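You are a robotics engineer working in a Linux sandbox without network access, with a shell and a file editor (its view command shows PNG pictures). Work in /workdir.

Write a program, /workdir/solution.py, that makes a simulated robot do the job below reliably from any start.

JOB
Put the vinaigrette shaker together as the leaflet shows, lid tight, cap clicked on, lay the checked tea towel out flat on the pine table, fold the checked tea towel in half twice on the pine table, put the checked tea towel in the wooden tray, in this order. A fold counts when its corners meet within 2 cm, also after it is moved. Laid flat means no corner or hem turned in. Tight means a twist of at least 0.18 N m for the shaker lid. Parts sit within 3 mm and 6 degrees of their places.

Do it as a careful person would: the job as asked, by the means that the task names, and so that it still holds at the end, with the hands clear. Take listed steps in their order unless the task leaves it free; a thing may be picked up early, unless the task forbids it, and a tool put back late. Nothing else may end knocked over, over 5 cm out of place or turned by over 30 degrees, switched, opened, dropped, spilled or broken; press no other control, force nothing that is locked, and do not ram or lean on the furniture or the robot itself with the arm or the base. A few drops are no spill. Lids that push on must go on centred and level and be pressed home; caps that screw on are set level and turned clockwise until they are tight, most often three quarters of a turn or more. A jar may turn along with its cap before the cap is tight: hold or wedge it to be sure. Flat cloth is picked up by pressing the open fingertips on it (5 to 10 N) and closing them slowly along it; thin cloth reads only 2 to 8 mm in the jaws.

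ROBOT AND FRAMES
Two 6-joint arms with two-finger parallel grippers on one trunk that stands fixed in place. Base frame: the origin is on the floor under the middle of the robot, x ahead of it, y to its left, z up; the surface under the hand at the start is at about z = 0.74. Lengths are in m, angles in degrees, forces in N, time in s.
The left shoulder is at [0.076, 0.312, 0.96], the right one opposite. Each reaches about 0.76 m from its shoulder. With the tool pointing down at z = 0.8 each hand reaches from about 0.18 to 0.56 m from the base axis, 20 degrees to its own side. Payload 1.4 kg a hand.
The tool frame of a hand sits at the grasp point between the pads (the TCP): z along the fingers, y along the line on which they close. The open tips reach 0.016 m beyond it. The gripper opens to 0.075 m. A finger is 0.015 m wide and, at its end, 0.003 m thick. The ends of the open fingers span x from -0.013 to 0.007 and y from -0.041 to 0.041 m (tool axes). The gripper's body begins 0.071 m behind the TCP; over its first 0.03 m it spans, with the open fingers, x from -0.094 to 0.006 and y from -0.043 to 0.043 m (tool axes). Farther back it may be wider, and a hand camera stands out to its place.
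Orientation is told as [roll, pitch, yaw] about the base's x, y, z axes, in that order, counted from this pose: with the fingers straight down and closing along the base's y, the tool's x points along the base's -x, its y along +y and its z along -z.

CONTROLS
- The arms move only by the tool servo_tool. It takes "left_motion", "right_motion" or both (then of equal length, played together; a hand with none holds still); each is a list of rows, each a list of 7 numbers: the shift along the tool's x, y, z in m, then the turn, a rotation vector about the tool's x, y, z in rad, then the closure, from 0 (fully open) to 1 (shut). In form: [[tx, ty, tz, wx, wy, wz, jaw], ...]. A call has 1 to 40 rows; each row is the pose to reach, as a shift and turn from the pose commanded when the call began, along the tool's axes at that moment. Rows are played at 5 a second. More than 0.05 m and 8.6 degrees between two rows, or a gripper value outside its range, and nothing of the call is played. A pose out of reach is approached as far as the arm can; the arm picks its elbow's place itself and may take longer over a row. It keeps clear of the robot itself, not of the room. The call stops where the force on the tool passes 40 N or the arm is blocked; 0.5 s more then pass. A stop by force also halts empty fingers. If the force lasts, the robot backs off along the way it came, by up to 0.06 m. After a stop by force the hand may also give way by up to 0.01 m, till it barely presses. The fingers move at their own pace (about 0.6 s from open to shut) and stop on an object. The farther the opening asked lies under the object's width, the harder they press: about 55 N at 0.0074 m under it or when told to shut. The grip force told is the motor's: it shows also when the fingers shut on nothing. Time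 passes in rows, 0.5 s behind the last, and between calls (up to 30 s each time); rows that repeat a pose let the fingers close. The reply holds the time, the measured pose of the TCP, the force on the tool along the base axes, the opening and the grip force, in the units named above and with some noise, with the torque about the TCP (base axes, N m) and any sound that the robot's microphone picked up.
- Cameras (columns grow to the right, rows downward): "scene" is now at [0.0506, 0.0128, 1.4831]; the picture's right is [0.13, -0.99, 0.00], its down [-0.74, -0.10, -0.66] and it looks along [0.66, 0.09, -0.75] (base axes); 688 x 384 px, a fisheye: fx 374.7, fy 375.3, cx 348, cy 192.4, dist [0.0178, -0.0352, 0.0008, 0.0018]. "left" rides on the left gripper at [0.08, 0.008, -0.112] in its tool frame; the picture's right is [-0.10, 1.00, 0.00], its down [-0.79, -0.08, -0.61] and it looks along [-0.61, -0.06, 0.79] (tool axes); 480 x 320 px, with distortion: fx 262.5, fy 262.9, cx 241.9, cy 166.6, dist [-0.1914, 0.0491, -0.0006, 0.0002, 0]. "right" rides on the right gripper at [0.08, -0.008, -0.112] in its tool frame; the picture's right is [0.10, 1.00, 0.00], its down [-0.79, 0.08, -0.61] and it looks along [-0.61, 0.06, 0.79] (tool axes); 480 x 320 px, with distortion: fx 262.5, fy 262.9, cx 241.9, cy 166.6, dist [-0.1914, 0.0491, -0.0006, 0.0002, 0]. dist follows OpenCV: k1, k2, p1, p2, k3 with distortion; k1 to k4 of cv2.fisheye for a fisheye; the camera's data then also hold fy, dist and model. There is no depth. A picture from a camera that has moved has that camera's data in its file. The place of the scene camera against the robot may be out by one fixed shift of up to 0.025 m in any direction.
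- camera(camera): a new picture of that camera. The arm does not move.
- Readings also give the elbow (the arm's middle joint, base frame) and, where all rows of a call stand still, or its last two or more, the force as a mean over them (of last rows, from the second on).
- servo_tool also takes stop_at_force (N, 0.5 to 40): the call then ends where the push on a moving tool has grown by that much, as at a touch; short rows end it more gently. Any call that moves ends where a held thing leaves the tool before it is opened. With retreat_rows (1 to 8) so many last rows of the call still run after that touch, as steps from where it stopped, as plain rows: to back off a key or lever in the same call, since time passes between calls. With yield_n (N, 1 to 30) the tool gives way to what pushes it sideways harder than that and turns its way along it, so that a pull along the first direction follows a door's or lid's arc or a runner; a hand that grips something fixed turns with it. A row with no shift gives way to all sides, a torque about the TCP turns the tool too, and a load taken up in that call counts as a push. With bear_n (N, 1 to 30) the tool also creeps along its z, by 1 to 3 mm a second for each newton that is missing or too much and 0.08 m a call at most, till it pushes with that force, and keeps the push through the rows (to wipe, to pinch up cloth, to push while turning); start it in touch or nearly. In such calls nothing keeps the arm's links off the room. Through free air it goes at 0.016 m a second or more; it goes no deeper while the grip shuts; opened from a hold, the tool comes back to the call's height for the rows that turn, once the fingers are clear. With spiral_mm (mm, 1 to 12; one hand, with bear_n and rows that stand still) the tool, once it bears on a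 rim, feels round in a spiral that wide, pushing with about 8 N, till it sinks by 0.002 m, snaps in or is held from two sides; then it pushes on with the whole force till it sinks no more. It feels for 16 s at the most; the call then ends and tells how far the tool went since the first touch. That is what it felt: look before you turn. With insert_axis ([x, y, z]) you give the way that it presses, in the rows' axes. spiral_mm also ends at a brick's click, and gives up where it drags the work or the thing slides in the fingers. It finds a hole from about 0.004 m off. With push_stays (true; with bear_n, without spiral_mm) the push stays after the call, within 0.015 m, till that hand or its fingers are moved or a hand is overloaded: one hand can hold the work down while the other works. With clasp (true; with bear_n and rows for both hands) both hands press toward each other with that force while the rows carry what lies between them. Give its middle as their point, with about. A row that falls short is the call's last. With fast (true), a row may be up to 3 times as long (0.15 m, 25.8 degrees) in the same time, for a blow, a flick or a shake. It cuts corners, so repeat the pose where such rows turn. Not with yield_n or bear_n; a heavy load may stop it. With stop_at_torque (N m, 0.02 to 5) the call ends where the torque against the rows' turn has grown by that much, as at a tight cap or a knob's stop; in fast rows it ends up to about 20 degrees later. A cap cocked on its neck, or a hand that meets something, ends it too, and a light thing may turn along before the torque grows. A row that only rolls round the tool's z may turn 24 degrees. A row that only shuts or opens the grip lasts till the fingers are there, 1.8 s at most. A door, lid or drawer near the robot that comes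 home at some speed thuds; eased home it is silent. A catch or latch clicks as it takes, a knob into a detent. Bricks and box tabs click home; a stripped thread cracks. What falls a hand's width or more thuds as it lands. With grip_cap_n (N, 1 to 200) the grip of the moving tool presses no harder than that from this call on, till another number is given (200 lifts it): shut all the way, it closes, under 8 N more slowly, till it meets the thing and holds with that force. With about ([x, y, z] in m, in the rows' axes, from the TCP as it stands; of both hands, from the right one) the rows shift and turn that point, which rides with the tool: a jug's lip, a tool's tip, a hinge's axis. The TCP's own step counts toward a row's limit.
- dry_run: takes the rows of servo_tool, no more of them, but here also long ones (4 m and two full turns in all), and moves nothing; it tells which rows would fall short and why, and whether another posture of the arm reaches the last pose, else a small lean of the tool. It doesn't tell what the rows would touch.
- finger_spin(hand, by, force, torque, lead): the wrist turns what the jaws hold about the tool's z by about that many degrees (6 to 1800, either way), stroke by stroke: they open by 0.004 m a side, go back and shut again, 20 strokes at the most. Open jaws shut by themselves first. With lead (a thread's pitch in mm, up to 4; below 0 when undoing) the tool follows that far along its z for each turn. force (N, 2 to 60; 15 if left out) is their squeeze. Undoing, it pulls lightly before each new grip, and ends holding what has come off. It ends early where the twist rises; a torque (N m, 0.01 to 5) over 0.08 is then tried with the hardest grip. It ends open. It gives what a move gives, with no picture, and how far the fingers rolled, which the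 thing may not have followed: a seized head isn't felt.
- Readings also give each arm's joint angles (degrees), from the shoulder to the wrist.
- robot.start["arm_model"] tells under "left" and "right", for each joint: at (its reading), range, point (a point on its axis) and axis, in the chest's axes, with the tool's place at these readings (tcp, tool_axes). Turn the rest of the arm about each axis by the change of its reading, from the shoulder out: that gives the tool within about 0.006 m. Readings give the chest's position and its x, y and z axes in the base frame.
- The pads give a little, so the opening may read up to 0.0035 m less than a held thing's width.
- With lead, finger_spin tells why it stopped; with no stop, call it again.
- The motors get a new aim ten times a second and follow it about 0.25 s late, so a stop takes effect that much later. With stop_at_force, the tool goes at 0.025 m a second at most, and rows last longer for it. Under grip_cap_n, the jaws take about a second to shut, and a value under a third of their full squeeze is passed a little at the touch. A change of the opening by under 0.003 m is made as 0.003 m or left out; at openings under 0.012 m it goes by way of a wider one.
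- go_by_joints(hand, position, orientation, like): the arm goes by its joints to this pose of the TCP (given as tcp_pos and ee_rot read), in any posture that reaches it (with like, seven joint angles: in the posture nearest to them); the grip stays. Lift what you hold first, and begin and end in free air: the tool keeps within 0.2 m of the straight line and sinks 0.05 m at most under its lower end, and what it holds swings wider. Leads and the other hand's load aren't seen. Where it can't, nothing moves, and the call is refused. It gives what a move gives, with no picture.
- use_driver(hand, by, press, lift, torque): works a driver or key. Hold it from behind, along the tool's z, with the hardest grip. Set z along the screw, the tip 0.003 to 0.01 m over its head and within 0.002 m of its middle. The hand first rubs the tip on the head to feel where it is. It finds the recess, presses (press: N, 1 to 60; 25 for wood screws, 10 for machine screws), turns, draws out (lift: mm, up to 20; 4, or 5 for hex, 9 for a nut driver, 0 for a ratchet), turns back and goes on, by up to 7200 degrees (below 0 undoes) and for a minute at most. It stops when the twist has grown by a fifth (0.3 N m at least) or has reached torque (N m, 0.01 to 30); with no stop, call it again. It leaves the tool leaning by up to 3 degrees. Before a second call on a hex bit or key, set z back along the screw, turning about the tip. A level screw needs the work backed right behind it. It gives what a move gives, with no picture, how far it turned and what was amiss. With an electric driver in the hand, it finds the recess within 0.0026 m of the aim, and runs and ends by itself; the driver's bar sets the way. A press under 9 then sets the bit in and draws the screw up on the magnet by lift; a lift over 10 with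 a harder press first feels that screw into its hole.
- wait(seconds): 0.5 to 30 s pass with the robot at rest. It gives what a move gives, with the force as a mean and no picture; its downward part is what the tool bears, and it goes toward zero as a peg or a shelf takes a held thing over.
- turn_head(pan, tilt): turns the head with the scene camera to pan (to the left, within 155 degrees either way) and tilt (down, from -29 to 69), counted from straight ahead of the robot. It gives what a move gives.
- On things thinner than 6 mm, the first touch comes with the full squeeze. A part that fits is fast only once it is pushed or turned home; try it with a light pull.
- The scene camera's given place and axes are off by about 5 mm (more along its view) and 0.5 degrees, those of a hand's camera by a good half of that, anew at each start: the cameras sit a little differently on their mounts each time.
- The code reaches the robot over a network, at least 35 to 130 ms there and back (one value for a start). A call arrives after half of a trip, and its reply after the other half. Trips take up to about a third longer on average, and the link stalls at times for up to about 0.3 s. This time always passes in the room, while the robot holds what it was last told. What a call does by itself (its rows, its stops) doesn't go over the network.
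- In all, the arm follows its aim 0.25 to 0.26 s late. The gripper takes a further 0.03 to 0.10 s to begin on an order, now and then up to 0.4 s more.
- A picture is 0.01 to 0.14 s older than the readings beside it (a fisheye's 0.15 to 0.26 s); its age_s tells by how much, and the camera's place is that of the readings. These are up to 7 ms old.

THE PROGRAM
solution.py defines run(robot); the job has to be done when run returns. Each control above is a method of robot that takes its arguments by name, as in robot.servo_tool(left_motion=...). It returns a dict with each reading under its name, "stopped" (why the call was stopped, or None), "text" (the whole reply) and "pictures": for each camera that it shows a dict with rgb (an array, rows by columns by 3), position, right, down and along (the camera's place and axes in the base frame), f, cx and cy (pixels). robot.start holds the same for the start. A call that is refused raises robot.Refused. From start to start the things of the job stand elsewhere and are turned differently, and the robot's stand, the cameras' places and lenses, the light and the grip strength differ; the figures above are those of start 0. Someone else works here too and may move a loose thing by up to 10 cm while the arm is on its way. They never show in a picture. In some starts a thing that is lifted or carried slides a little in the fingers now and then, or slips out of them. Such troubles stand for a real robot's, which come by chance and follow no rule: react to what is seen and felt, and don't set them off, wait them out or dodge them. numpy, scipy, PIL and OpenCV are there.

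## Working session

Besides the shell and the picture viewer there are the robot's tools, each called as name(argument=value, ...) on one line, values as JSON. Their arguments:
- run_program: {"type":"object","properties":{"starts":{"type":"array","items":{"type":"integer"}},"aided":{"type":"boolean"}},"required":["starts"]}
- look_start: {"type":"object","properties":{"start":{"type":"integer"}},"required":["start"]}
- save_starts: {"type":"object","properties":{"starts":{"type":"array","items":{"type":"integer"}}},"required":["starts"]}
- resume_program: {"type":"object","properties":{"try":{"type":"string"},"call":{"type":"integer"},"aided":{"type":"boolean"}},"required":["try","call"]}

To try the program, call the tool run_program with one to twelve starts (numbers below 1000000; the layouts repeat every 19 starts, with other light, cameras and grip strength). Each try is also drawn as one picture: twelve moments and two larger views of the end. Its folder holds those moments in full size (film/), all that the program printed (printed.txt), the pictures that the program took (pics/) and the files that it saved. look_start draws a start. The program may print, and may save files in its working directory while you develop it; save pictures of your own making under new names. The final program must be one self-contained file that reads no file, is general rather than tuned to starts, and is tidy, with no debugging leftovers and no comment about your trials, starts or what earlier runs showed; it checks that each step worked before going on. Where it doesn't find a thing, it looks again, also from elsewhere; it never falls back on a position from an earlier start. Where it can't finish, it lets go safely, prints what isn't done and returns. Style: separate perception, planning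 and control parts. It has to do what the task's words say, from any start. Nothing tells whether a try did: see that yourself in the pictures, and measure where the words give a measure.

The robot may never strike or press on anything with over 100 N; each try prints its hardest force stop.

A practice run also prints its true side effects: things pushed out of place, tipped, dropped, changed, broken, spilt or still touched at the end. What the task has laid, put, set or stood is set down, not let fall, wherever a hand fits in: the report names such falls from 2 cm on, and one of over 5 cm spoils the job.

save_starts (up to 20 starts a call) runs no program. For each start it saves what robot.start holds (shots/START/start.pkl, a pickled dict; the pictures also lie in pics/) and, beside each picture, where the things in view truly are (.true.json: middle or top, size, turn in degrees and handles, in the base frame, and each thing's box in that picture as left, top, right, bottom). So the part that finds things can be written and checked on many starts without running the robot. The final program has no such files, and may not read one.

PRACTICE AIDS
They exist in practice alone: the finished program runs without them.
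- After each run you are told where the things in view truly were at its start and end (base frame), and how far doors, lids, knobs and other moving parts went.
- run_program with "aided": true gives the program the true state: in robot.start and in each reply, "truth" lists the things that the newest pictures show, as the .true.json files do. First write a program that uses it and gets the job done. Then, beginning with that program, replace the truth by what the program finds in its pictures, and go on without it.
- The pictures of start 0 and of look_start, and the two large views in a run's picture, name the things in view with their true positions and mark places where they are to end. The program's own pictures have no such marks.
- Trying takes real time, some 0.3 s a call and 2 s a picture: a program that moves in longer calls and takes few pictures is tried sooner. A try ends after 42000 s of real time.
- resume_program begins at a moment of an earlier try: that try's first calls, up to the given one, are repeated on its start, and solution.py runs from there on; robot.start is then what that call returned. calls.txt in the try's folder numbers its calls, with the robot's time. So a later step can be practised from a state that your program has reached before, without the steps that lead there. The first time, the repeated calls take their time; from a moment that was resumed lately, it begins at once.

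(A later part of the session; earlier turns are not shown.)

```bash
cd /workdir/dev; cat src/30_planning.py dbg.py mk.sh fk.py t.sh build.py
```

```text
# ======================================================================================
# Planning
# ======================================================================================

WIDEST = 0.075
OVERHEAD = 0.935
PLATFORM_FRONT, PLATFORM_TOP = 0.137, 0.89


def box_points(x, y, z):
    """Points all over the faces of a box, given its three ranges."""
    points = np.stack(np.meshgrid(*(np.linspace(*span, int((span[1] - span[0]) / 0.012) + 2) for span in (x, y, z))), -1)
    inner = np.zeros(points.shape[:3], bool)
    inner[1:-1, 1:-1, 1:-1] = True
    return points[~inner]


BODY_BOXES = [((-0.095, 0.012), (-0.08, 0.08), (-0.16, -0.066)), ((0.02, 0.095), (-0.022, 0.022), (-0.14, -0.097))]
BODY_POINTS = np.vstack([box_points(*box) for box in BODY_BOXES])
BODY_CORNERS = np.array([corner for box in BODY_BOXES for corner in itertools.product(*box)])


def gripper_points(gap):
    """Points on the gripper, in the tool frame. Each finger is a wedge that widens backward."""
    fingers = []
    for z in np.arange(0.016, -0.066, -0.008):
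        back = np.interp(z, (-0.065, -0.022, 0, 0.016), (-0.09, -0.04, -0.02, -0.009))
        for x in np.linspace(back, 0.006, int(-back / 0.009) + 2):
            fingers += [(x, side * (gap / 2 + out), z) for side in (-1, 1) for out in (0, 0.003 + 0.28 * (0.016 - z))]
    return np.vstack([fingers, BODY_POINTS])


def platform_gaps(points):
    return np.maximum(points[:, 0] - PLATFORM_FRONT, points[:, 2] - PLATFORM_TOP)


class Room:
    """What a gripper has to keep clear of."""

    def __init__(self, layout, parts, heap=True):
        heights = layout.heights * (layout.heights > BOARD_HEIGHT)
        if heap:
            depth = WORKTOP.cell * ndimage.distance_transform_edt(layout.heap)
            heights = np.maximum(heights, np.minimum(2 * depth, 0.075))
        self.layout = layout
        points = np.vstack([WORKTOP.points(TABLE + heights)[heights > 0]] + [part.surface() for part in parts])
        self.tree, self.plan = cKDTree(points), cKDTree(points[:, :2])

    def distance(self, points):
        """How far the nearest of the points is from anything but the table, up to 3 cm."""
        return min(self.tree.query(points, distance_upper_bound=0.03)[0].min(), platform_gaps(points).min(), 0.03)

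    def clearance(self, pose, gap):
        """The same for a gripper. Its fingertips may come near the table, the rest of it not."""
        local = gripper_points(gap)
        points = pose.to_base(local)
        over = points[:, 2] - TABLE - BOARD_HEIGHT * (self.layout.board.distance(points) < 0)
        return min(self.distance(points), (over + 0.008 * (local[:, 2] > -0.01)).min())

    def elbow_room(self, places):
        """The level distance of places from the nearest thing."""
        return self.plan.query(np.asarray(places)[..., :2])[0]


def body_gaps(balls):
    """How much room an arm's balls have before the robot keeps them from its own platform and trunk."""
    x, y, z = balls.T
    beyond = np.array([[x - 0.181, z - 0.854], [x, abs(y) - 0.2]])
    return np.linalg.norm(np.maximum(beyond, 0), axis=1).min(0) - Chain.RADII


def body_gap(arm, q):
    return body_gaps(arm.chain.balls(q)).min()


def ball_gaps(these, those):
    return norm(these[:, None] - those) - Chain.RADII[:, None] - Chain.RADII


def arm_gap(arms, poses):
    """The room between the two arms at {arm: Pose}; an arm that is not named stays where it is."""
    postures = {arm: arm.joints_for(poses[arm]) if arm in poses else arm.goal for arm in arms}
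    balls = [arm.chain.balls(q) for arm, q in postures.items()]
    hands = [arm.chain.forward(q).to_base(BODY_POINTS[::3]) for arm, q in postures.items()]
    return min(ball_gaps(*balls).min(),
               cKDTree(hands[0]).query(hands[1], distance_upper_bound=0.1)[0].min())


def leant_into_reach(arm, pose, margin=5, about=None):
    """The pose, leant about its TCP or another point no more than it takes for the arm to reach it; or None."""
    side = np.cross(heading(arm.outward(pose.p)), UP)
    for lean in sorted(range(-39, 121, 3), key=abs):
        leant = pose.turned(rotation(side * lean), pose.p if about is None else about)
        if arm.margin(leant) > margin:
            return leant
    return None


def reaching(arm, point, yaw=None, lean=0.0):
    """A pose at a point, as near to this yaw and outward lean as the arm can do."""
    out = arm.outward(point)
    yaw = out if yaw is None else out + np.clip(wrap(yaw - out), -100, 100)
    pose = leant_into_reach(arm, Pose(vec(point), tool_axes(yaw, lean, out)))
    if pose is None:
        raise Trouble(f"the {arm.name} arm does not reach {np.round(point, 2)}")
    return pose


def overhead(arm, pose, height=OVERHEAD):
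    """The pose, raised to a height at which the hand passes over everything."""
    raised = Pose(at_height(pose.p, max(pose.p[2], height)), pose.R)
    return leant_into_reach(arm, raised) or reaching(arm, raised.p)


def parking(arm):
    return Pose(vec(0.2, 0.5 * arm.side, 1.0), tool_axes(40 * arm.side, 10))


def board_viewpoints(arm, board):
    """Poses, high over the parts, from which a hand's camera sees the board in varied ways."""
    x, y = board.centre
    if arm.side > 0:
        places = [(0.24, y + 0.02, 0.94, 0), (x - 0.02, y + 0.09, 0.94, -80), (0.44, y - 0.02, 0.95, -110),
                  (x - 0.02, y - 0.09, 0.94, 75), (0.26, y - 0.17, 0.97, 40), (0.40, y - 0.2, 0.96, 70)]
    else:
        places = [(0.23, y - 0.17, 0.96, 25), (0.26, y - 0.24, 0.94, 65), (0.36, y - 0.20, 0.95, 95),
                  (0.42, y - 0.27, 0.93, 125), (0.34, y - 0.36, 0.98, 90)]
    return [reaching(arm, vec(point), yaw) for *point, yaw in places]


def tray_viewpoints(arm, tray):
    x, y = tray.centre
    places = [(x + 0.02, y - 0.02, 0.95, 40), (x + 0.09, y, 0.96, -10), (x, y - 0.03, 0.95, -95)]
    return [reaching(arm, vec(point), yaw) for *point, yaw in places]


def search_viewpoints(arm, board, wide):
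    """Poses from which the camera covers where the parts may be; `wide` gives other ones."""
    y = board.centre[1]
    if wide:
        places = [(0.3, y + 0.16, 1.0, 30), (0.48, y + 0.1, 0.97, -60), (0.5, y - 0.1, 0.97, 0),
                  (0.42, y - 0.27, 0.97, -30), (0.27, y - 0.25, 0.97, -100), (0.27, y - 0.05, 0.97, 60)]
    else:
        places = [(0.3, y + 0.05, 0.97, -60), (0.47, y, 0.96, -20), (0.45, y - 0.17, 0.96, -40), (0.3, y - 0.17, 0.97, 30)]
    return [reaching(arm, vec(point), yaw) for *point, yaw in places]


def close_viewpoints(arm, part, room):
    """Two poses from which the camera sees a part from close by and from different sides."""
    point = vec(np.clip(part.middle[0], 0.26, 0.5), part.middle[1], max(part.surface()[:, 2].max() + 0.07, 0.86))
    poses = []
    for turn in (-45, 45):
        choices = [reaching(arm, point + UP * rise, arm.outward(point) + turn) for rise in (0, 0.04, 0.08)]
        poses.append(next((pose for pose in choices if room.clearance(pose, WIDEST) > 0.025), choices[-1]))
    return poses


@dataclass
class Grasp:
    """How a kind of part is taken: the TCP's height over its foot, and the squeeze."""
    height: float
    force: float


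GRASPS = {BOTTLE: Grasp(0.105, 35), STRAINER: Grasp(0.0245, 20), LID: Grasp(0.02, 45), CAP: Grasp(0.02, 40),
          SHAKER: Grasp(LID_SEAT + 0.02, 45)}


def gap_for(kind):
    return min(2 * kind.radius + 0.022, WIDEST)


def awkwardness(arm, pose, room, gap, rise=0.04):
    """The cost of a pose that is come at from above; infinite where it can't be used."""
    poses = (pose, pose.raised(rise))
    margin = min(arm.margin(each) for each in poses)
    clearance = min(room.clearance(each, gap) for each in poses) if margin > 3 else 0
    if clearance < 0.005:
        return math.inf
    q = arm.joints_for(pose)
    spare = body_gap(arm, q)
    if spare < -0.004:
        return math.inf
    return 3 * max(1 - margin / 15, 0) + 4 * max(1 - clearance / 0.02, 0) + 6 * max(1 - spare / 0.03, 0) + abs(q[5]) / 120


def best(options):
    """The choice of the cheapest (cost, choice), or None if none can be used."""
    cost, choice = min(options, key=lambda option: option[0], default=(math.inf, None))
    return choice if cost < math.inf else None


def spun(pose, angle):
    return Pose(pose.p, pose.R @ rotation(UP * angle))


def plan_grasp(arm, part, room):
    """The tool's pose for taking a part that stands or leans, or None."""
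    options, gap = [], gap_for(part.kind)
    for lean, spin in itertools.product((0, -10, 10, -20, 20, 30), range(0, 360, 15)):
        tips = Pose(UP * (GRASPS[part.kind].height - 0.01), tool_axes(0, lean))
        pose = spun(part.pose, spin).then(tips.backed(0.01))
        options.append((awkwardness(arm, pose, room, gap) + abs(lean) / 8 + 8 * abs(pose.R[2, 1]), pose))
    return best(options)


def plan_placing(arm, grip, goal, room, roll=None):
    """The tool's pose that puts a part, held at `grip` in the tool frame, in the place of `goal`.

    The part is round, so the tool may be anywhere about its axis: by choice at this wrist roll.
    """
    options = []
    for spin in range(0, 360, 5):
        pose = spun(goal.pose, spin).then(grip.inverse())
        cost = awkwardness(arm, pose, room, gap_for(goal.kind))
        if roll is not None and cost < math.inf:
            cost += abs(arm.joints_for(pose)[5] - roll) / 8
        options.append((cost, pose))
    return best(options)


def free_places(arm, room, radius, clear):
    """Level places, in easy reach, for a foot of this radius, with their costs: `clear` off all else is best."""
    layout = room.layout
    points = Grid((0.27, 0.52), (-0.15, 0.55), 0.01).points(TABLE).reshape(-1, 3)
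    edge, space = layout.board.distance(points), room.elbow_room(points)
    points[edge < 0, 2] += BOARD_HEIGHT
    reach = norm((points - arm.chain.base)[:, :2])
    usable = (abs(edge) > radius + 0.012) & (space > radius + 0.025) & (reach < 0.42) & (reach > 0.26)
    usable &= layout.at(points, grown(layout.bare, -22)) > 0
    costs = 40 * np.maximum(clear - space, 0) + 8 * abs(reach - 0.34)
    return points[usable], costs[usable]


def plan_site(arm, room, bottle):
    """Where to stand the bottle for the work: on the pine by choice, where its rim shows best."""
    points, costs = free_places(arm, room, BOTTLE.radius, 0.11)
    left_of_board = points[:, 1] > room.layout.board.centre[1]
    costs = costs + 0.7 * (points[:, 2] > TABLE) + 0.7 * left_of_board + 2 * norm((points - bottle.middle)[:, :2])
    return best(zip(costs, points))


def plan_stand(arm, room):
    """Where the shaker is to end: beyond the board from where the towel will lie."""
    points, costs = free_places(arm, room, BOTTLE.radius, 0.11)
    return best(zip(costs + 20 * abs(room.layout.board.centre[1] + 0.13 - points[:, 1]), points))


def standing(kind, foot):
    return Part(kind, Pose(vec(foot), np.eye(3)))


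def lying_grasps(bottle, pitches, height):
    """Tool poses across a lying bottle; at a positive pitch the fingers point toward its foot."""
    for pitch, side in itertools.product(pitches, (0, 180)):
        way = bearing(-bottle.axis)
        yield pitch, Pose(bottle.at(height), tool_axes(way + side, pitch, way))


def plan_raising(arm, bottle, site, room):
    """A grasp on the lying bottle with which it can be stood on the site, or None."""
    options = []
    for pitch, pose in lying_grasps(bottle, range(30, 61, 10), 0.07):
        cost = awkwardness(arm, pose, room, WIDEST)
        if cost < math.inf and plan_placing(arm, pose.inverse().then(bottle.pose), standing(BOTTLE, site), room):
            options.append((cost + abs(pitch - 50) / 20, pose))
    return best(options)


def plan_relaying(arm, bottle, site, room):
    """A grasp on the lying bottle, and the tool's pose that lays it where it can be raised."""
    grasps = sorted(((awkwardness(arm, pose, room, WIDEST) + abs(pitch) / 25, pose)
                     for pitch, pose in lying_grasps(bottle, range(-40, 41, 10), 0.06)), key=lambda option: option[0])
    points, costs = free_places(arm, room, 0.045, 0.1)
    for (cost, grasp), point in itertools.product(grasps[:3], points[np.argsort(costs)][:60:6]):
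        for turn in (90, -90, 120, -120, 150, -150, 180) if cost < math.inf else ():
            turned = rotation(UP * (arm.outward(point) + turn - bearing(bottle.axis)))
            shift = point + UP * BOTTLE.radius - bottle.middle
            pose, laid = (each.turned(turned, bottle.middle).shifted(shift) for each in (grasp, bottle.pose))
            laid = Part(BOTTLE, laid)
            level = len({room.layout.board.distance(laid.at(height)) < 0.005 for height in (0, 0.06, 0.12)}) == 1
            if (level and room.distance(laid.surface()) > 0.015 and awkwardness(arm, pose, room, WIDEST) < 4
                    and plan_raising(arm, laid, site, room)):
                return grasp, pose
    return None


STROKE, THREAD_PITCH = 105, 0.004
MEETING = vec(0.36, 0.22, 0.99)


def screwing_grasp(arm, point):
    """The pose at a point from which the wrist has its whole stroke to turn clockwise."""
    return reaching(arm, point, arm.outward(point) + STROKE)


def screwing(arm, centre, angle):
    """The poses that turn what the tool holds clockwise about an upright, as far as the arm can."""
    poses = []
    for turned in np.linspace(0, angle, math.ceil(abs(angle) / 5) + 1)[1:]:
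        pose = arm.target.turned(rotation(-UP * turned), centre).raised(-THREAD_PITCH * max(turned, 0) / 360)
        if arm.margin(pose) < 3:
            break
        poses.append(pose)
    return poses


def bottle_hold(arm, shaker):
    """The level pose in which this arm holds the bottle that hangs from its lid."""
    point = shaker.at(0.025)
    return Pose(point, tool_axes(arm.outward(point), 90))

import pickle, time, zlib, base64, traceback
np.set_printoptions(precision=3, suppress=True, linewidth=200)
LOG = {'calls': [], 'views': [], 'lines': [], 'states': {}, 'data': []}
TRUTH = {}
CALL0 = [0]
def ncall(): return CALL0[0] + len(LOG['calls'])
def trace(*a, level=1):
    s = f'[{ncall()}] ' + ' '.join(f'{x:.4g}' if isinstance(x, (float, np.floating)) else str(x).replace('np.float64', '') for x in a)
    LOG['lines'].append(s)
    if level == 0: print(s)
    if level == 2 and a[0] != 'settle': LOG['lines'].pop()
def trace_view(v): v.call = ncall(); v.truth = dict(TRUTH); LOG['views'].append(v)
def keep(name, *a): LOG['data'].append((ncall(), name, a))
KNOWN = {h + x for h in ('left', 'right') for x in ['_tcp_pos', '_ee_rot', '_force', '_torque', '_opening', '_grip_force', '_joint angles', '_elbow', '_mean force', " joints allow a turn about the tool's z of"]} | {'time', 'chest position', 'chest axes', 'head pan, tilt'}
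class Spy:
    def __init__(s, robot):
        s.robot = robot; s.start = robot.start; s.Refused = robot.Refused; s.note(robot.start); s.t0 = time.time()
    def note(s, r):
        for t in r.get('truth') or []: TRUTH[t['name']] = t
    def __getattr__(s, name):
        def f(**a):
            r = getattr(s.robot, name)(**a); s.note(r)
            LOG['calls'].append((name, a, {k: v for k, v in r.items() if k != 'pictures'}))
            extra = [l for l in r['text'].split('\n') if l.split(':')[0] not in KNOWN and not l.startswith('stops so far')]
            if extra and name != 'camera': trace('   >', ' | '.join(extra)[:300])
            return r
        return f
def plain(o):
    if isinstance(o, Kind): return ("@kind", o.name)
    if isinstance(o, (Pose, View, Slab, Arm, Chain)) or hasattr(o, '__dataclass_fields__') or type(o).__name__ in ('Scene', 'World', 'Layout'):
        return ('@', type(o).__name__, {k: plain(v) for k, v in o.__dict__.items()})
    if isinstance(o, dict): return {plain(k) if isinstance(k, Kind) else k: plain(v) for k, v in o.items()}
    if isinstance(o, list): return [plain(v) for v in o]
    if isinstance(o, tuple): return tuple(plain(v) for v in o)
    return o
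def unplain(o):
    if isinstance(o, tuple) and len(o) == 2 and isinstance(o[0], str) and o[0] == "@kind": return KINDS[o[1]]
    if isinstance(o, tuple) and len(o) == 3 and isinstance(o[0], str) and o[0] == '@':
        x = object.__new__(globals()[o[1]]); x.__dict__.update({k: unplain(v) for k, v in o[2].items()}); return x
    if isinstance(o, dict): return {unplain(k): unplain(v) for k, v in o.items()}
    if isinstance(o, list): return [unplain(v) for v in o]
    if isinstance(o, tuple): return tuple(unplain(v) for v in o)
    return o
def checkpoint(name, rig, extra=None):
    LOG['states'][name] = (ncall(), pickle.dumps(plain((rig.arms, rig.scene_error, extra)))); trace('checkpoint', name)
def restore(robot, blob):
    n, s = pickle.loads(zlib.decompress(base64.b64decode(blob))); CALL0[0] = n
    rig = object.__new__(Rig); rig.robot = robot; rig.sounds = []
    rig.arms, rig.scene_error, extra = unplain(pickle.loads(s)); rig.left, rig.right = rig.arms; RIG[0] = rig
    return rig, extra
def save_log(robot):
    open('trace.txt', 'w').write('\n'.join(LOG['lines']) + '\n')
    pickle.dump(plain(LOG), open('log.pkl', 'wb')); print('real', round(time.time() - robot.t0), 'calls', ncall())
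def debug_run(robot, body):
    robot = Spy(robot)
    try: body(robot)
    except Exception: trace(traceback.format_exc()[-350:], level=0)
    finally: save_log(robot)
def load_log(name): return unplain(pickle.load(open(f'/workdir/runs/{name}/log.pkl', 'rb')))

TNAMES = {'shaker': 'shaker lid', 'bottle with the strainer': 'strainer insert', 'bottle': 'vinaigrette shaker', 'strainer': 'strainer insert', 'lid': 'shaker lid', 'cap': 'spout cap'}
def verdict(part):
    t = TRUTH.get(TNAMES[part.kind.name])
    return '' if not t else f"err {(((part.at(0.122) if part.kind is SHAKER else part.at(0.119) if part.kind is OPEN_SHAKER else part.middle) - t['centre']) * 1000).round(1)} t{part.tilt:.0f}/{t['tilt']}"
def truths(*names):
    return ' '.join(f"{n}{TRUTH[TNAMES[n]]['centre']}t{TRUTH[TNAMES[n]]['tilt']}y{TRUTH[TNAMES[n]]['yaw']:.0f}" for n in names or list(TNAMES)[2:] if TNAMES[n] in TRUTH)
KINDS = {k.name: k for k in (BOTTLE, STRAINER, LID, CAP, SHAKER, OPEN_SHAKER)}
def towel_truth(corner=None):
    t = TRUTH.get('checked tea towel')
    if not t: return ''
    c = np.array(t['own_corners'])
    if corner is None: return f"open {t['lies_open']} top {t['top_z']} " + ' '.join(str(x) for x in c)
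    k = norm((c - corner.tip)[:, :2]).argmin()
    return f'c{k} err {((corner.tip - c[k]) * 1000).round(0)}'
def towel_held(arm):
    RIG[0].look(arm); t = TRUTH.get('checked tea towel')
    if not t: return ''
    d = np.array(t['own_corners']) - arm.pose.to_base(TIPS); k = norm(d).argmin()
    return f'holds c{k} at {(d[k] * 1000).round(0)}'
RIG = [None]
def C(): return np.array(TRUTH['checked tea towel']['own_corners']) if 'checked tea towel' in TRUTH else np.zeros((4,3))
def mm(v): return (np.asarray(v)*1000).round(0).astype(int).tolist()
def near_truth(p,r=0.06): return {k:mm(d) for k,d in enumerate(C()-p) if norm(d)<r}
def gaps():
    c=C(); t=TRUTH.get('checked tea towel',{}); return 'c1-c0',mm(c[1]-c[0]),'c2-c3',mm(c[2]-c[3]),'c3-c0',mm(c[3]-c[0]),'max',round(1000*norm(c[:,None]-c).max()),round(1000*norm((c[:,None]-c)[...,:2]).max()),'open',t.get('lies_open'),'top',t.get('top_z')
def spy(name,*arms):
    for a in arms or [None]: RIG[0].look(a)
    trace(name,mm(C()-(0,0,TABLE)),[(mm(a.pose.to_base(TIPS)-a.target.to_base(TIPS)),near_truth(a.pose.to_base(TIPS),0.08)) for a in arms])
#!/bin/bash
# mk.sh LIB RUN CHECKPOINT 'body'
cd /workdir/dev; cat $1 > /tmp/x.py; printf 'def body(robot):\n    job=resume(robot); rig=job.rig; L,R=rig.arms\n    %s\n' "$4" >> /tmp/x.py; python3 build.py /tmp/x.py $2 $3
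from fake import *
src=open('/tmp/x.py').read(); exec(src)
rig=FakeRig(sys.argv[1],sys.argv[2]); layout,parts,spread=rig.extra; job=Folder(rig,layout,parts.values()); job.parts=parts; rig.room=job.room
n=rig.L['states'][sys.argv[2]][0]; rig.view=[v for v in rig.L['views'] if v.fisheye and v.call<=n+1][-1]; sol_dev.TRUTH.update(rig.view.truth)
resume=lambda r: job
if len(sys.argv)>3: exec(sys.argv[3])
import time; t0=time.time(); body(None); print(time.time()-t0,[l[10:] for l in sol_dev.LOG["lines"] if "carry" in l]); print("rows",rig.rows)
#!/bin/bash
# t.sh RUN : trace without settle lines
grep -v settle /workdir/runs/$1/trace.txt | cut -c1-${2:-250}
"""build.py final | build.py EXPERIMENT.py [try checkpoint]"""
import sys, glob, pickle, zlib, base64
def source(debug):
    s = ''.join(open(f).read() for f in sorted(glob.glob('/workdir/dev/src/*.py')))
    if debug: return s + open('/workdir/dev/dbg.py').read()
    return ''.join(l for l in s.splitlines(True) if '#DBG' not in l)
if __name__ == '__main__':
    if sys.argv[1] == 'final': s = source(False)
    else:
        s = source(True)
        if len(sys.argv) > 2:
            st = pickle.load(open(f'/workdir/runs/{sys.argv[2]}/log.pkl', 'rb'))['states'][sys.argv[3]]
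            s += f'\nBLOB = {base64.b64encode(zlib.compress(pickle.dumps(st)))!r}\n'; print('resume', sys.argv[2], 'call', st[0])
        s += '\n' + open(sys.argv[1]).read() + '\ndef run(robot): debug_run(robot, body)\n'
    compile(s, 'solution.py', 'exec'); open('/workdir/solution.py', 'w').write(s)
```

```bash
cd /workdir/dev; cat fake.py; cat > /tmp/k.py <<'E'
from fake import *
exec(open('xn.py').read())
rig=FakeRig('030_start62','laid'); layout,parts,spread=rig.extra; job=Folder(rig,layout,parts.values()); L,R=rig.arms
n=rig.L['states']['laid'][0]; rig.view=[v for v in rig.L['views'] if v.fisheye and v.call<=n+1][-1]
S=Sheet(job.survey(),0); print(S.size,S.yaw,S.at(0,0), layout.board.corners(), layout.tray.corners())
for arm in (L,R):
  for x in (0.25,0.27,0.5,0.52,0.53,0.55):
    for y in (-0.1,-0.05,0,0.05):
        p=plan_pinch(rig.arms,arm,vec(x,y,TABLE),[(0,0),(0,180)],job.room,0.056)
        print(arm.name,x,y,None if p is None else (round(yaw_of(p)),round(angle_between(p.R[:,2],-UP))),end=' | ')
    print()
E
python3 - < /tmp/k.py
```

```text
"""A kinematic stand-in that replays one scene picture, to catch plain errors in motion code."""
from env import *
class FakeRig(Rig):
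    def __init__(s,run,cp='cal'):
        s.L=load_log(run); st=unplain(pickle.loads(s.L['states'][cp][1])); s.arms,s.scene_error,s.extra=st; s.left,s.right=s.arms; s.sounds=[]; s.rows=0; sol_dev.RIG[0]=s; s.views=[]; s.room=None; s.worst=1
    def _servo(s,arms,motions,options):
        s.rows+=len(next(iter(motions.values())))
        for a in arms: a.q=a.goal.copy(); a.opening=max(a.gap,0.002); a.force=-a.load*1.2
        return False
    def play(s,tracks,**o):
        if s.room:
            for a,steps in tracks.items():
                for st in steps:
                    P=a.chain.true_pose(st.q,a.errors); c=s.room.distance(P.to_base(gripper_points(st.gap)))
                    if c<0.008: print('  close',a.name,P.p,round(c,3))
        return Rig.play(s,tracks,**o)
    def look(s,arm=None): return s.view
def guard_play(s,tracks,**o):
    n=len(next(iter(tracks.values()))); g=[arm_gap(s.arms,{a:a.chain.true_pose(tracks[a][k].q,a.errors) for a in tracks}) for k in range(n)]; b=[body_gap(a,st.q) for a in tracks for st in tracks[a]]
    if min(g)<0.028 or min(b)<0.003: print('  guard',round(min(g),3),np.argmin(g),n,round(min(b),3),[tracks[a][-1] and a.chain.forward(tracks[a][-1].q).p for a in tracks])
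    return _play(s,tracks,**o)
_play=FakeRig.play; FakeRig.play=guard_play
[0.365 0.502] -1.345338792745018 [ 0.414 -0.044  0.74 ] [[0.232 0.217]
 [0.471 0.199]
 [0.484 0.369]
 [0.245 0.387]] [[ 0.166 -0.529]
 [ 0.468 -0.572]
 [ 0.501 -0.34 ]
 [ 0.199 -0.296]]
left 0.25 -0.1 (0, 24) | left 0.25 -0.05 (0, 24) | left 0.25 0 (0, 24) | left 0.25 0.05 (0, 24) | 
left 0.27 -0.1 (0, 16) | left 0.27 -0.05 (0, 16) | left 0.27 0 (0, 16) | left 0.27 0.05 (0, 16) | 
left 0.5 -0.1 (0, 40) | left 0.5 -0.05 (0, 32) | left 0.5 0 (0, 16) | left 0.5 0.05 (0, 16) | 
left 0.52 -0.1 (0, 40) | left 0.52 -0.05 (0, 32) | left 0.52 0 (0, 24) | left 0.52 0.05 (0, 16) | 
left 0.53 -0.1 (0, 40) | left 0.53 -0.05 (0, 32) | left 0.53 0 (0, 24) | left 0.53 0.05 (0, 16) | 
left 0.55 -0.1 None | left 0.55 -0.05 (0, 40) | left 0.55 0 (0, 32) | left 0.55 0.05 (0, 24) | 
right 0.25 -0.1 (0, 24) | right 0.25 -0.05 (0, 24) | right 0.25 0 (0, 24) | right 0.25 0.05 (0, 16) | 
right 0.27 -0.1 (0, 16) | right 0.27 -0.05 (0, 16) | right 0.27 0 (0, 16) | right 0.27 0.05 (0, 16) | 
right 0.5 -0.1 (0, 8) | right 0.5 -0.05 (0, 16) | right 0.5 0 (0, 24) | right 0.5 0.05 (0, 32) | 
right 0.52 -0.1 (0, 16) | right 0.52 -0.05 (0, 24) | right 0.52 0 (0, 24) | right 0.52 0.05 (0, 40) | 
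right 0.53 -0.1 (0, 16) | right 0.53 -0.05 (0, 24) | right 0.53 0 (0, 32) | right 0.53 0.05 (0, 40) | 
right 0.55 -0.1 (0, 24) | right 0.55 -0.05 (0, 24) | right 0.55 0 (0, 32) | right 0.55 0.05 (0, 40) | 
```

```bash
cd /workdir/dev; cat > /tmp/k.py <<'E'
from fake import *
exec(open('xn.py').read())
rig=FakeRig('030_start62','laid'); layout,parts,spread=rig.extra; job=Folder(rig,layout,parts.values()); L,R=rig.arms
for y in (-0.1,-0.044,0.02):
 for near,far in ((L,R),(R,L)):
  for xn,xf in ((0.26,0.565),(0.27,0.55),(0.28,0.54)):
    opts={}
    for arm,x in ((near,xn),(far,xf)):
        opts[arm]=[]
        for yaw in (0,180):
          for pitch in range(-48,49,8):
            p=tips_at(vec(x,y,TABLE),tool_axes(yaw,pitch)); c=awkwardness(arm,p,job.room,0.056)
            if c<99: opts[arm].append((c+abs(pitch)/16,yaw,pitch,p))
    res=[(a[0]+b[0],arm_gap(rig.arms,{near:a[3],far:b[3]}),a[1:3],b[1:3]) for a in opts[near] for b in opts[far]]
    res.sort(key=lambda r:-r[1])
    print(y,near.name,'near',xn,xf,[(round(r[0],1),round(r[1],3),r[2],r[3]) for r in res[:2]], 'cheap',[(round(r[0],1),round(r[1],3),r[2],r[3]) for r in sorted([r for r in res if r[1]>0.02])[:1]])
E
python3 - < /tmp/k.py; sed -n 1,215p src/10_geometry.py
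```

```text
-0.1 left near 0.26 0.565 [(np.float64(16.4), np.float64(0.012), (180, 8), (0, 40)), (np.float64(15.9), np.float64(0.012), (180, 8), (0, 32))] cheap []
-0.1 left near 0.27 0.55 [(np.float64(15.8), np.float64(0.027), (180, 0), (0, 32)), (np.float64(16.3), np.float64(0.027), (180, 0), (0, 40))] cheap [(np.float64(15.3), np.float64(0.026), (180, 0), (0, 24))]
-0.1 left near 0.28 0.54 [(np.float64(14.2), np.float64(0.023), (180, 0), (0, 32)), (np.float64(13.7), np.float64(0.021), (180, 0), (0, 24))] cheap [(np.float64(13.7), np.float64(0.021), (180, 0), (0, 24))]
-0.1 right near 0.26 0.565 [(np.float64(14.1), np.float64(-0.05), (0, -8), (0, 48)), (np.float64(10.5), np.float64(-0.083), (0, -16), (0, 48))] cheap []
-0.1 right near 0.27 0.55 [(np.float64(11.3), np.float64(-0.071), (0, -8), (0, 48)), (np.float64(13.4), np.float64(-0.101), (0, -40), (0, 48))] cheap []
-0.1 right near 0.28 0.54 [(np.float64(13.5), np.float64(-0.06), (0, 0), (0, 48)), (np.float64(9.5), np.float64(-0.086), (0, -8), (0, 48))] cheap []
-0.044 left near 0.26 0.565 [(np.float64(17.0), np.float64(0.02), (180, 8), (0, 40)), (np.float64(16.5), np.float64(0.018), (180, 8), (0, 32))] cheap []
-0.044 left near 0.27 0.55 [(np.float64(16.9), np.float64(0.034), (180, 0), (0, 40)), (np.float64(16.4), np.float64(0.034), (180, 0), (0, 32))] cheap [(np.float64(16.4), np.float64(0.032), (180, 0), (0, 24))]
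-0.044 left near 0.28 0.54 [(np.float64(14.9), np.float64(0.03), (180, 0), (0, 32)), (np.float64(14.4), np.float64(0.027), (180, 0), (0, 24))] cheap [(np.float64(14.4), np.float64(0.027), (180, 0), (0, 24))]
-0.044 right near 0.26 0.565 [(np.float64(12.4), np.float64(-0.032), (0, -8), (0, 40)), (np.float64(12.9), np.float64(-0.052), (0, -8), (0, 48))] cheap []
-0.044 right near 0.27 0.55 [(np.float64(15.7), np.float64(-0.009), (0, 0), (0, 32)), (np.float64(14.7), np.float64(-0.023), (0, 0), (0, 40))] cheap []
-0.044 right near 0.28 0.54 [(np.float64(12.7), np.float64(-0.021), (0, 0), (0, 32)), (np.float64(12.9), np.float64(-0.041), (0, 0), (0, 40))] cheap []
0.02 left near 0.26 0.565 [(np.float64(13.9), np.float64(-0.017), (0, -8), (0, 40)), (np.float64(14.3), np.float64(-0.028), (0, -8), (0, 48))] cheap []
0.02 left near 0.27 0.55 [(np.float64(13.3), np.float64(-0.018), (0, -8), (0, 32)), (np.float64(12.5), np.float64(-0.03), (0, -8), (0, 40))] cheap []
0.02 left near 0.28 0.54 [(np.float64(14.3), np.float64(-0.007), (0, 0), (0, 32)), (np.float64(14.7), np.float64(-0.018), (0, 0), (0, 40))] cheap []
0.02 right near 0.26 0.565 [(np.float64(13.5), np.float64(-0.014), (0, -8), (0, 24)), (np.float64(11.8), np.float64(-0.021), (0, -8), (0, 32))] cheap []
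0.02 right near 0.27 0.55 [(np.float64(13.7), np.float64(-0.005), (0, 0), (0, 24)), (np.float64(14.1), np.float64(-0.014), (0, 0), (0, 32))] cheap []
0.02 right near 0.28 0.54 [(np.float64(11.7), np.float64(-0.014), (0, 0), (0, 24)), (np.float64(12.2), np.float64(-0.026), (0, 0), (0, 32))] cheap []
"""Assembles the vinaigrette shaker, then lays out, folds and puts away the tea towel.

The file has five parts: geometry, perception (pictures to things), planning (things to
poses), control (poses to calls on the robot) and the job itself. Lengths are in metres,
angles in degrees, and poses are true ones: the readings are corrected by a calibration
that the robot makes at the start.
"""
import contextlib
import functools
import itertools
import math
import re
from dataclasses import dataclass, replace

import cv2
import numpy as np
from scipy import ndimage
from scipy.optimize import least_squares
from scipy.spatial import cKDTree
from scipy.spatial.transform import Rotation

TABLE = 0.74
UP = np.array([0.0, 0.0, 1.0])


class Trouble(Exception):
    """A step of the job did not work out."""


class Dropped(Trouble):
    """What a hand held has left it."""


# ======================================================================================
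# Geometry
# ======================================================================================

def vec(*parts):
    return np.hstack(parts).astype(float)


def norm(v):
    return np.linalg.norm(v, axis=-1)


def unit(v):
    return v / np.maximum(norm(v), 1e-12)[..., None]


def heading(angle):
    """The level unit vector at this angle from the base's x."""
    return vec(math.cos(math.radians(angle)), math.sin(math.radians(angle)), 0)


def bearing(v):
    return math.degrees(math.atan2(v[1], v[0]))


def wrap(angle, period=360):
    return (angle + period / 2) % period - period / 2


def angle_between(a, b):
    return math.degrees(math.acos(np.clip(unit(a) @ unit(b), -1, 1)))


def at_height(point, z):
    return vec(point[0], point[1], z)


def rotation(rotvec):
    """The matrix of a rotation vector given in degrees."""
    return cv2.Rodrigues(np.radians(np.asarray(rotvec, float)))[0]


def rotvec_of(matrix):
    return Rotation.from_matrix(matrix).as_rotvec(degrees=True)


def rotation_between(a, b):
    return rotation(unit(np.cross(a, b)) * angle_between(a, b))


def cross2(a, b):
    return a[..., 0] * b[..., 1] - a[..., 1] * b[..., 0]


FINGERS_DOWN = np.diag([-1.0, 1.0, -1.0])


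def tool_axes(yaw, lean=0.0, toward=None):
    """Fingers down, turned by yaw, then their tips leant toward a bearing (yaw if none)."""
    side = np.cross(heading(yaw if toward is None else toward), UP)
    return rotation(side * lean) @ rotation(UP * yaw) @ FINGERS_DOWN


@dataclass
class Pose:
    p: np.ndarray
    R: np.ndarray

    def shifted(self, shift):
        return Pose(self.p + shift, self.R)

    def raised(self, height):
        return self.shifted(UP * height)

    def backed(self, distance):
        return self.shifted(-self.R[:, 2] * distance)

    def turned(self, turn, about):
        return Pose(about + turn @ (self.p - about), turn @ self.R)

    def toward(self, other, share):
        return Pose(self.p + (other.p - self.p) * share,
                    self.R @ rotation(rotvec_of(self.R.T @ other.R) * share))

    def to_base(self, points):
        return self.p + points @ self.R.T

    def to_local(self, points):
        return (points - self.p) @ self.R

    def then(self, local):
        return Pose(self.to_base(local.p), self.R @ local.R)

    def inverse(self):
        return Pose(-self.p @ self.R, self.R.T)


class Chain:
    """The kinematics of one arm, with its joints' stiffness and friction."""

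    LOW = np.array([-148.0, -88, 35, -88, -88, -118])
    HIGH = np.array([148.0, 118, 175, 88, 88, 118])
    AXES = np.array([[0.0, 0, 1], [0, 1, 0], [0, 1, 0], [0, 1, 0], [0, 0, 1], [1, 0, 0]])
    LINKS = np.array([[0.02, 0, 0], [0, 0, 0.264], [0.245, 0, 0.06], [0.074, 0, 0], [0, 0, 0],
                      [0.1663, 0, -0.044]])
    ZERO = np.array([0.0, 0, 90, 0, 0, 0])
    FLANGE = np.array([[0.0, 0, 1], [0, 1, 0], [-1, 0, 0]])
    STIFFNESS = np.radians([80.0, 75, 80, 14, 10, 10])
    HAND_BALLS = np.array([[-0.044, 0, -0.125], [-0.044, 0, -0.085], [-0.035, 0, -0.045], [-0.015, 0, -0.005],
                           [0.08, 0, -0.112]])
    RADII = vec([0.06] * 2, [0.046] * 5, [0.065] * 3, 0.035, 0.055, 0.048, 0.04, 0.025, 0.025)

    def __init__(self, side):
        self.base = vec(0.06, 0.3 * side, 0.96)

    def frames(self, q):
        """The tool's pose, and a point on each joint's axis with that axis."""
        p, R, points, axes = self.base, np.eye(3), [], []
        for axis, angle, link in zip(self.AXES, q - self.ZERO, self.LINKS):
            points.append(p)
            axes.append(R @ axis)
            R = R @ rotation(axis * angle)
            p = p + R @ link
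        return Pose(p, R @ self.FLANGE), np.array(points), np.array(axes)

    def forward(self, q):
        return self.frames(q)[0]

    def balls(self, q):
        """The centres of the balls, of RADII, that enclose forearm, wrist and hand."""
        pose, points, axes = self.frames(q)
        return np.vstack([np.linspace(points[2], points[3], 8)[:7], np.linspace(points[3], points[4], 3),
                          points[4] + 0.07 * axes[4], pose.to_base(self.HAND_BALLS)])

    def inverse(self, pose):
        """The joint angles for a pose, or None where it is too far away."""
        wrist = pose.p - pose.R @ vec(0.044, 0, 0.1663) - self.base
        pan = bearing(wrist)
        local = rotation(-UP * pan) @ pose.R
        yaw = math.asin(min(max(local[1, 2], -1), 1))
        pitch = math.atan2(-local[2, 2], local[0, 2])
        hand = rotation((0, math.degrees(pitch), 0)) @ rotation(UP * math.degrees(yaw))
        rest = hand.T @ local @ self.FLANGE.T
        out = math.hypot(wrist[0], wrist[1]) - 0.02 - 0.074 * math.cos(pitch)
        up = wrist[2] + 0.074 * math.sin(pitch)
        upper, fore = 0.264, math.hypot(0.245, 0.06)
        cosine = (out * out + up * up - upper * upper - fore * fore) / (2 * upper * fore)
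        if abs(cosine) > 1:
            return None
        bend = math.acos(cosine)
        shoulder = math.atan2(out, up) - math.atan2(fore * math.sin(bend), upper + fore * cosine)
        elbow = bend + math.atan2(0.06, 0.245)
        return np.degrees([math.radians(pan), shoulder, elbow, pitch - shoulder - elbow + math.pi / 2,
                           yaw, math.atan2(rest[2, 1], rest[1, 1])])

    def true_pose(self, q, errors):
        """Where the tool is at a reading, given six joint offsets and the base's shift (mm)."""
        return self.forward(q + errors[:6] + self._sag(q)).shifted(errors[6:9] / 1000)

    def reading_for(self, pose, errors):
        q = self.inverse(pose.shifted(-errors[6:9] / 1000))
        return None if q is None else q - errors[:6] - self._sag(q - errors[:6])

    @staticmethod
    def _sag(q):
        """The wrist droops as the hand is held out."""
        return vec(0, 0, 0, 0.65 * math.sin(math.radians(q[1] + q[2] + q[3])), 0, 0)

    def margin(self, q):
        return -99.0 if q is None else min((q - self.LOW).min(), (self.HIGH - q).min())

    def deflection(self, q, force):
        """How far the joints' aims have to lead for the tool to push with this force."""
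        pose, points, axes = self.frames(q)
        return np.cross(axes, pose.p - points) @ force / self.STIFFNESS

    def play(self, q):
        """How far each joint trails its aim by friction. The shoulder's grows with its load."""
        pose, points, axes = self.frames(q)
        lever = np.cross(points[[2, 3, 5]] - points[1], -UP) @ axes[1]
        load = abs(lever @ (10.8, 7.1, 13.0))
        return vec(0.42, 0.33 + 0.11 * load, 0.88, 0.85, 0.7, 0.8)
```

```bash
cd /workdir/dev; sed -i '/^def relay_held/,$d' xn.py; ./mk.sh xn.py 030_start62 laid 'half2(job,sheet(job)); away(job,"fold1")'; python3 fk.py 030_start62 laid
```

```text
resume 030_start62 call 379
[0] fold1 c1-c0 [21, 482, -15] c2-c3 [29, 494, 0] c3-c0 [335, -11, -16] max 605 605 open 0.95 top 0.76
4.2899346351623535 ['0.203 [(5, 5, -91, 0), (4, 4, 89, 0)]', '0.214 [(19, 19, -90, 0), (19, 19, 90, 0)]', '0.182 [(14, 4, -90, 0), (14, 2, 90, 0)]']
rows 214
```

resume_program(try="030_start62", call=379, aided=true)

```text
start 62: the program ran to its end; ended at 885 s after 40 calls; force stops 0; side effects: none; picture: runs/077_start62/film.png
truly, at the start (base frame, m): vinaigrette shaker middle [0.567, 0.199, 0.767], turned 81.0 degrees; strainer insert middle [0.406, 0.342, 0.754], turned -126.0 degrees; shaker lid middle [0.308, 0.396, 0.764], turned -136.0 degrees; spout cap middle [0.326, 0.236, 0.755], turned -21.0 degrees; checked tea towel middle [0.373, -0.029, 0.764], its own corners [[0.402, -0.084, 0.741], [0.246, 0.004, 0.741], [0.295, -0.092, 0.743], [0.57, -0.007, 0.741]], 16% lying open; pine table top [0.535, -0.05, 0.74], turned -90.0 degrees; linen tray top [0.336, -0.437, 0.745], turned -99.0 degrees; prep board middle [0.36, 0.296, 0.743], turned -94.0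 degrees
truly, at the end (base frame, m): vinaigrette shaker middle [0.387, 0.424, 0.8], turned 4.0 degrees; shaker lid middle [0.387, 0.424, 0.862], turned 98.0 degrees; spout cap middle [0.387, 0.424, 0.878], turned 9.0 degrees; checked tea towel middle [0.447, -0.033, 0.743], its own corners [[0.527, -0.281, 0.741], [0.511, 0.214, 0.743], [0.515, 0.221, 0.741], [0.545, -0.269, 0.741]], 49% lying open; pine table top [0.535, -0.05, 0.74], turned -90.0 degrees; linen tray top [0.336, -0.437, 0.745], turned -99.0 degrees; wooden tray middle [0.336, -0.437, 0.755], turned -99.0 degrees; prep board middle [0.36, 0.296, 0.743], turned -94.0 degrees
[419] fold1 c1-c0 [-16, 495, 2] c2-c3 [-30, 490, 0] c3-c0 [18, 12, 0] max 502 502 open 0.49 top 0.766
real 230 calls 419
```

```bash
cd /workdir/dev; ls ../runs | tail -2; ./t.sh 077_start62; cat v9.py z.py
```

```text
076_start62
077_start62
[380] sheet [365, 502] -1.3 c1-c0 [21, 482, -15] c2-c3 [29, 494, 0] c3-c0 [335, -11, -16] max 605 605 open 0.95 top 0.76
[382] again left [1, 1, 0]
[388] pressed [-2.156  1.716 -1.68 ] 8.5 7.81
[389] level left [-27, -5] -0.96
[390] down left [486, 164, 185, 486] 0
[392] again right [-2, 0, 0]
[396] pressed [-1.76   0.447  7.681] 8.52 4
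[400] level right [29, 21, 15, -32] 2.12
[401] down right [165, 476, 498, 176] 0
[405] ridge [[250, -286, 5], [276, 211, 1], [563, 206, 1], [550, -287, 1]] [([5, 0, 1], {}), ([-3, 1, 2], {})]
[405] [0.0024, 0.002]
[405] checkpoint held2
[405] carry 0.205 [(4, 4, -91, 0), (2, 2, 89, 0)]
[407] lifted [[383, -283, 18], [437, 207, 49], [445, 213, 45], [401, -272, 11]] []
[407] carry 0.217 [(18, 18, -90, 0), (18, 18, 90, 0)]
[409] hang [[592, -291, 23], [591, 204, 26], [609, 210, 23], [608, -277, 22]] []
[409] carry 0.185 [(13, 3, -90, 0), (13, 2, 90, 0)]
[412] landed [[527, -281, 1], [506, 217, 3], [510, 224, 1], [545, -269, 1]] [([-10, 6, -4], {}), ([10, 1, 1], {})]
[412] c1-c0 [-21, 498, 2] c2-c3 [-35, 493, 0] c3-c0 [18, 12, 0] max 505 505 open 0.49 top 0.768
[415] opened [[527, -281, 1], [511, 214, 3], [516, 221, 1], [545, -269, 1]] [([-9, 6, -3], {}), ([5, 0, 1], {})]
[419] fold1 c1-c0 [-16, 495, 2] c2-c3 [-30, 490, 0] c3-c0 [18, 12, 0] max 502 502 open 0.49 top 0.766
[419] checkpoint fold1
from env import *
import sys
def mark(v):
    im=np.ascontiguousarray(v.rgb).copy(); t=v.truth.get('checked tea towel')
    for k,c in enumerate(t['own_corners'] if t else []):
        p=v.project(np.array(c)).astype(int); cv2.circle(im,tuple(map(int,p)),2,(0,0,255),-1); cv2.putText(im,str(k),(int(p[0])+4,int(p[1])-4),0,0.45,(0,0,255),1)
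    return im
if __name__=='__main__':
    ims=[]
    for a in sys.argv[1].split(','):
        r,lo,hi=a.split(':'); L=load_log(r); vs=[v for v in L['views'] if int(lo)<=v.call<=int(hi) and (not v.fisheye or len(sys.argv)>4)]; print([v.call for v in vs])
        ims+=[mark(v)[50:370,150:630] if v.fisheye else mark(v) for v in vs]
    show(ims,int(sys.argv[2]),float(sys.argv[3]))
"""z.py RUN:call[,RUN:call...] cols : zoomed views"""
from env import *
from v9 import mark
ims=[]; logs={}
for a in sys.argv[1].split(','):
    r,calls=a.split(':'); L=load_log(r)
    for v in L['views']:
        if str(v.call) in calls.split('+'):
            ims.append(cv2.resize(mark(v)[110:350,170:530] if v.fisheye else mark(v)[0:240,60:420],(600,400),interpolation=cv2.INTER_CUBIC))
show(ims,int(sys.argv[2]),float(sys.argv[3]) if len(sys.argv)>3 else 1.0)
```

```bash
cd /workdir/dev; python3 z.py 077_start62:380+390+401+403+404+405+407+409+411+412+419 3 0.8
```

```text
(no output)
```

View /workdir/view/a.png

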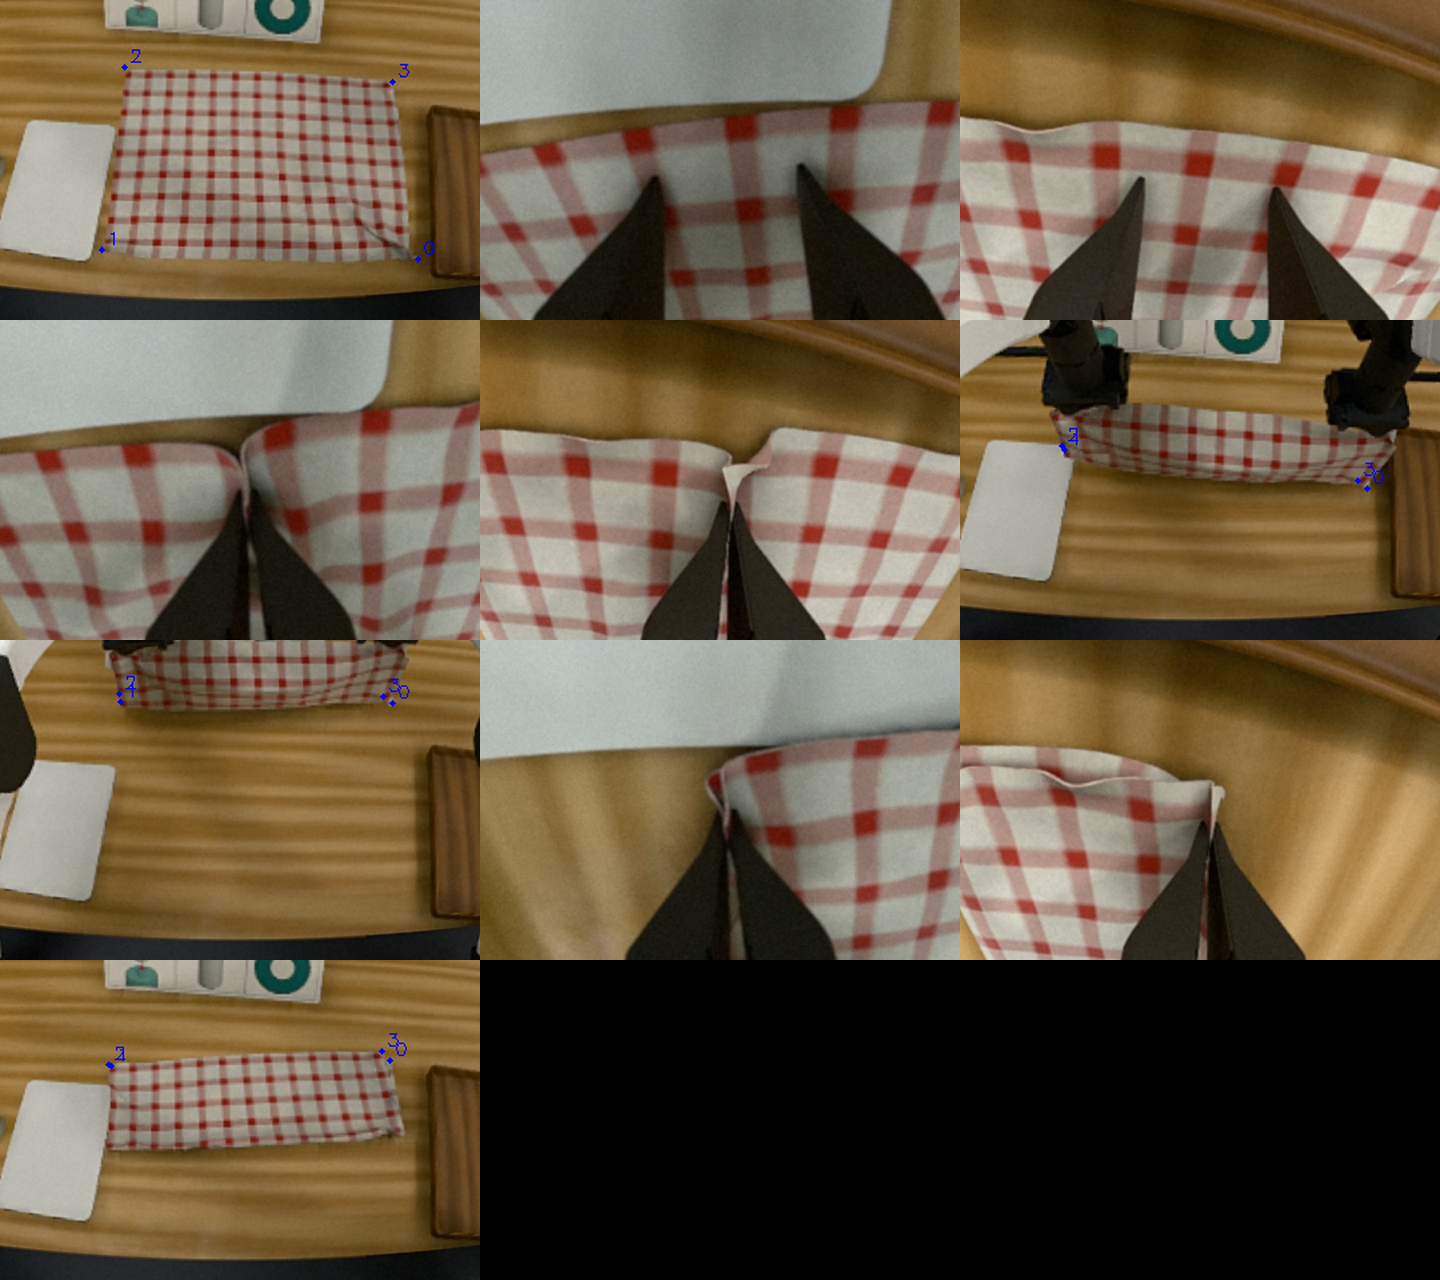

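```bash
cd /workdir/dev; cat >> xn.py <<'E'
def half3(job,S,off=0.0,gap=0.056,hem=0.09,**o):
    L,R=job.rig.arms; w,l=S.size
    ridge(job,S,{R:S.at(0,off)},heading(S.yaw+90),gap); a=R.target.to_base(TIPS)
    drop=0.97*l/2-gap/2; hems={R:vec(0.4,hem,TABLE)}
    checkpoint('held3',job.rig,(job.layout,job.parts,(drop,list(hems.values()),-S.yaw,list(job.sag.values()))))
    lay(job,drop,hems,heading(-90),-S.yaw,**o)
E
sed -i 's/job.release(\*hems); job.withdraw()/job.release(*hems); job.withdraw(*hems)/' xn.py
./mk.sh xn.py 077_start62 fold1 'half3(job,sheet(job)); away(job,"fold2")'; python3 fk.py 077_start62 fold1
```

```text
resume 077_start62 call 419
[0] fold2 c1-c0 [-16, 495, 2] c2-c3 [-30, 490, 0] c3-c0 [18, 12, 0] max 502 502 open 0.49 top 0.766
2.0156257152557373 ['0.391 [(19, 19, 4, 0)]', '0.256 [(36, 36, 0, 0)]', '0.269 [(31, 7, 0, 0)]']
rows 155
```

resume_program(try="077_start62", call=419, aided=true)

```text
start 62: the program ran to its end; ended at 927 s after 23 calls; force stops 0; side effects: none; picture: runs/078_start62/film.png
truly, at the start (base frame, m): vinaigrette shaker middle [0.567, 0.199, 0.767], turned 81.0 degrees; strainer insert middle [0.406, 0.342, 0.754], turned -126.0 degrees; shaker lid middle [0.308, 0.396, 0.764], turned -136.0 degrees; spout cap middle [0.326, 0.236, 0.755], turned -21.0 degrees; checked tea towel middle [0.373, -0.029, 0.764], its own corners [[0.402, -0.084, 0.741], [0.246, 0.004, 0.741], [0.295, -0.092, 0.743], [0.57, -0.007, 0.741]], 16% lying open; pine table top [0.535, -0.05, 0.74], turned -90.0 degrees; linen tray top [0.336, -0.437, 0.745], turned -99.0 degrees; prep board middle [0.36, 0.296, 0.743], turned -94.0 degrees
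truly, at the end (base frame, m): vinaigrette shaker middle [0.387, 0.424, 0.8], turned 4.0 degrees; shaker lid middle [0.387, 0.424, 0.862], turned 98.0 degrees; spout cap middle [0.387, 0.424, 0.878], turned 9.0 degrees; checked tea towel middle [0.401, -0.018, 0.751], its own corners [[0.456, 0.096, 0.746], [0.475, 0.097, 0.741], [0.488, 0.111, 0.741], [0.462, 0.045, 0.749]], 25% lying open; pine table top [0.535, -0.05, 0.74], turned -90.0 degrees; linen tray top [0.336, -0.437, 0.745], turned -99.0 degrees; wooden tray middle [0.336, -0.437, 0.755], turned -99.0 degrees; prep board middle [0.36, 0.296, 0.743], turned -94.0 degrees
[442] fold2 c1-c0 [19, 1, -5] c2-c3 [26, 66, -8] c3-c0 [6, -51, 3] max 71 71 open 0.25 top 0.771
real 109 calls 442
```

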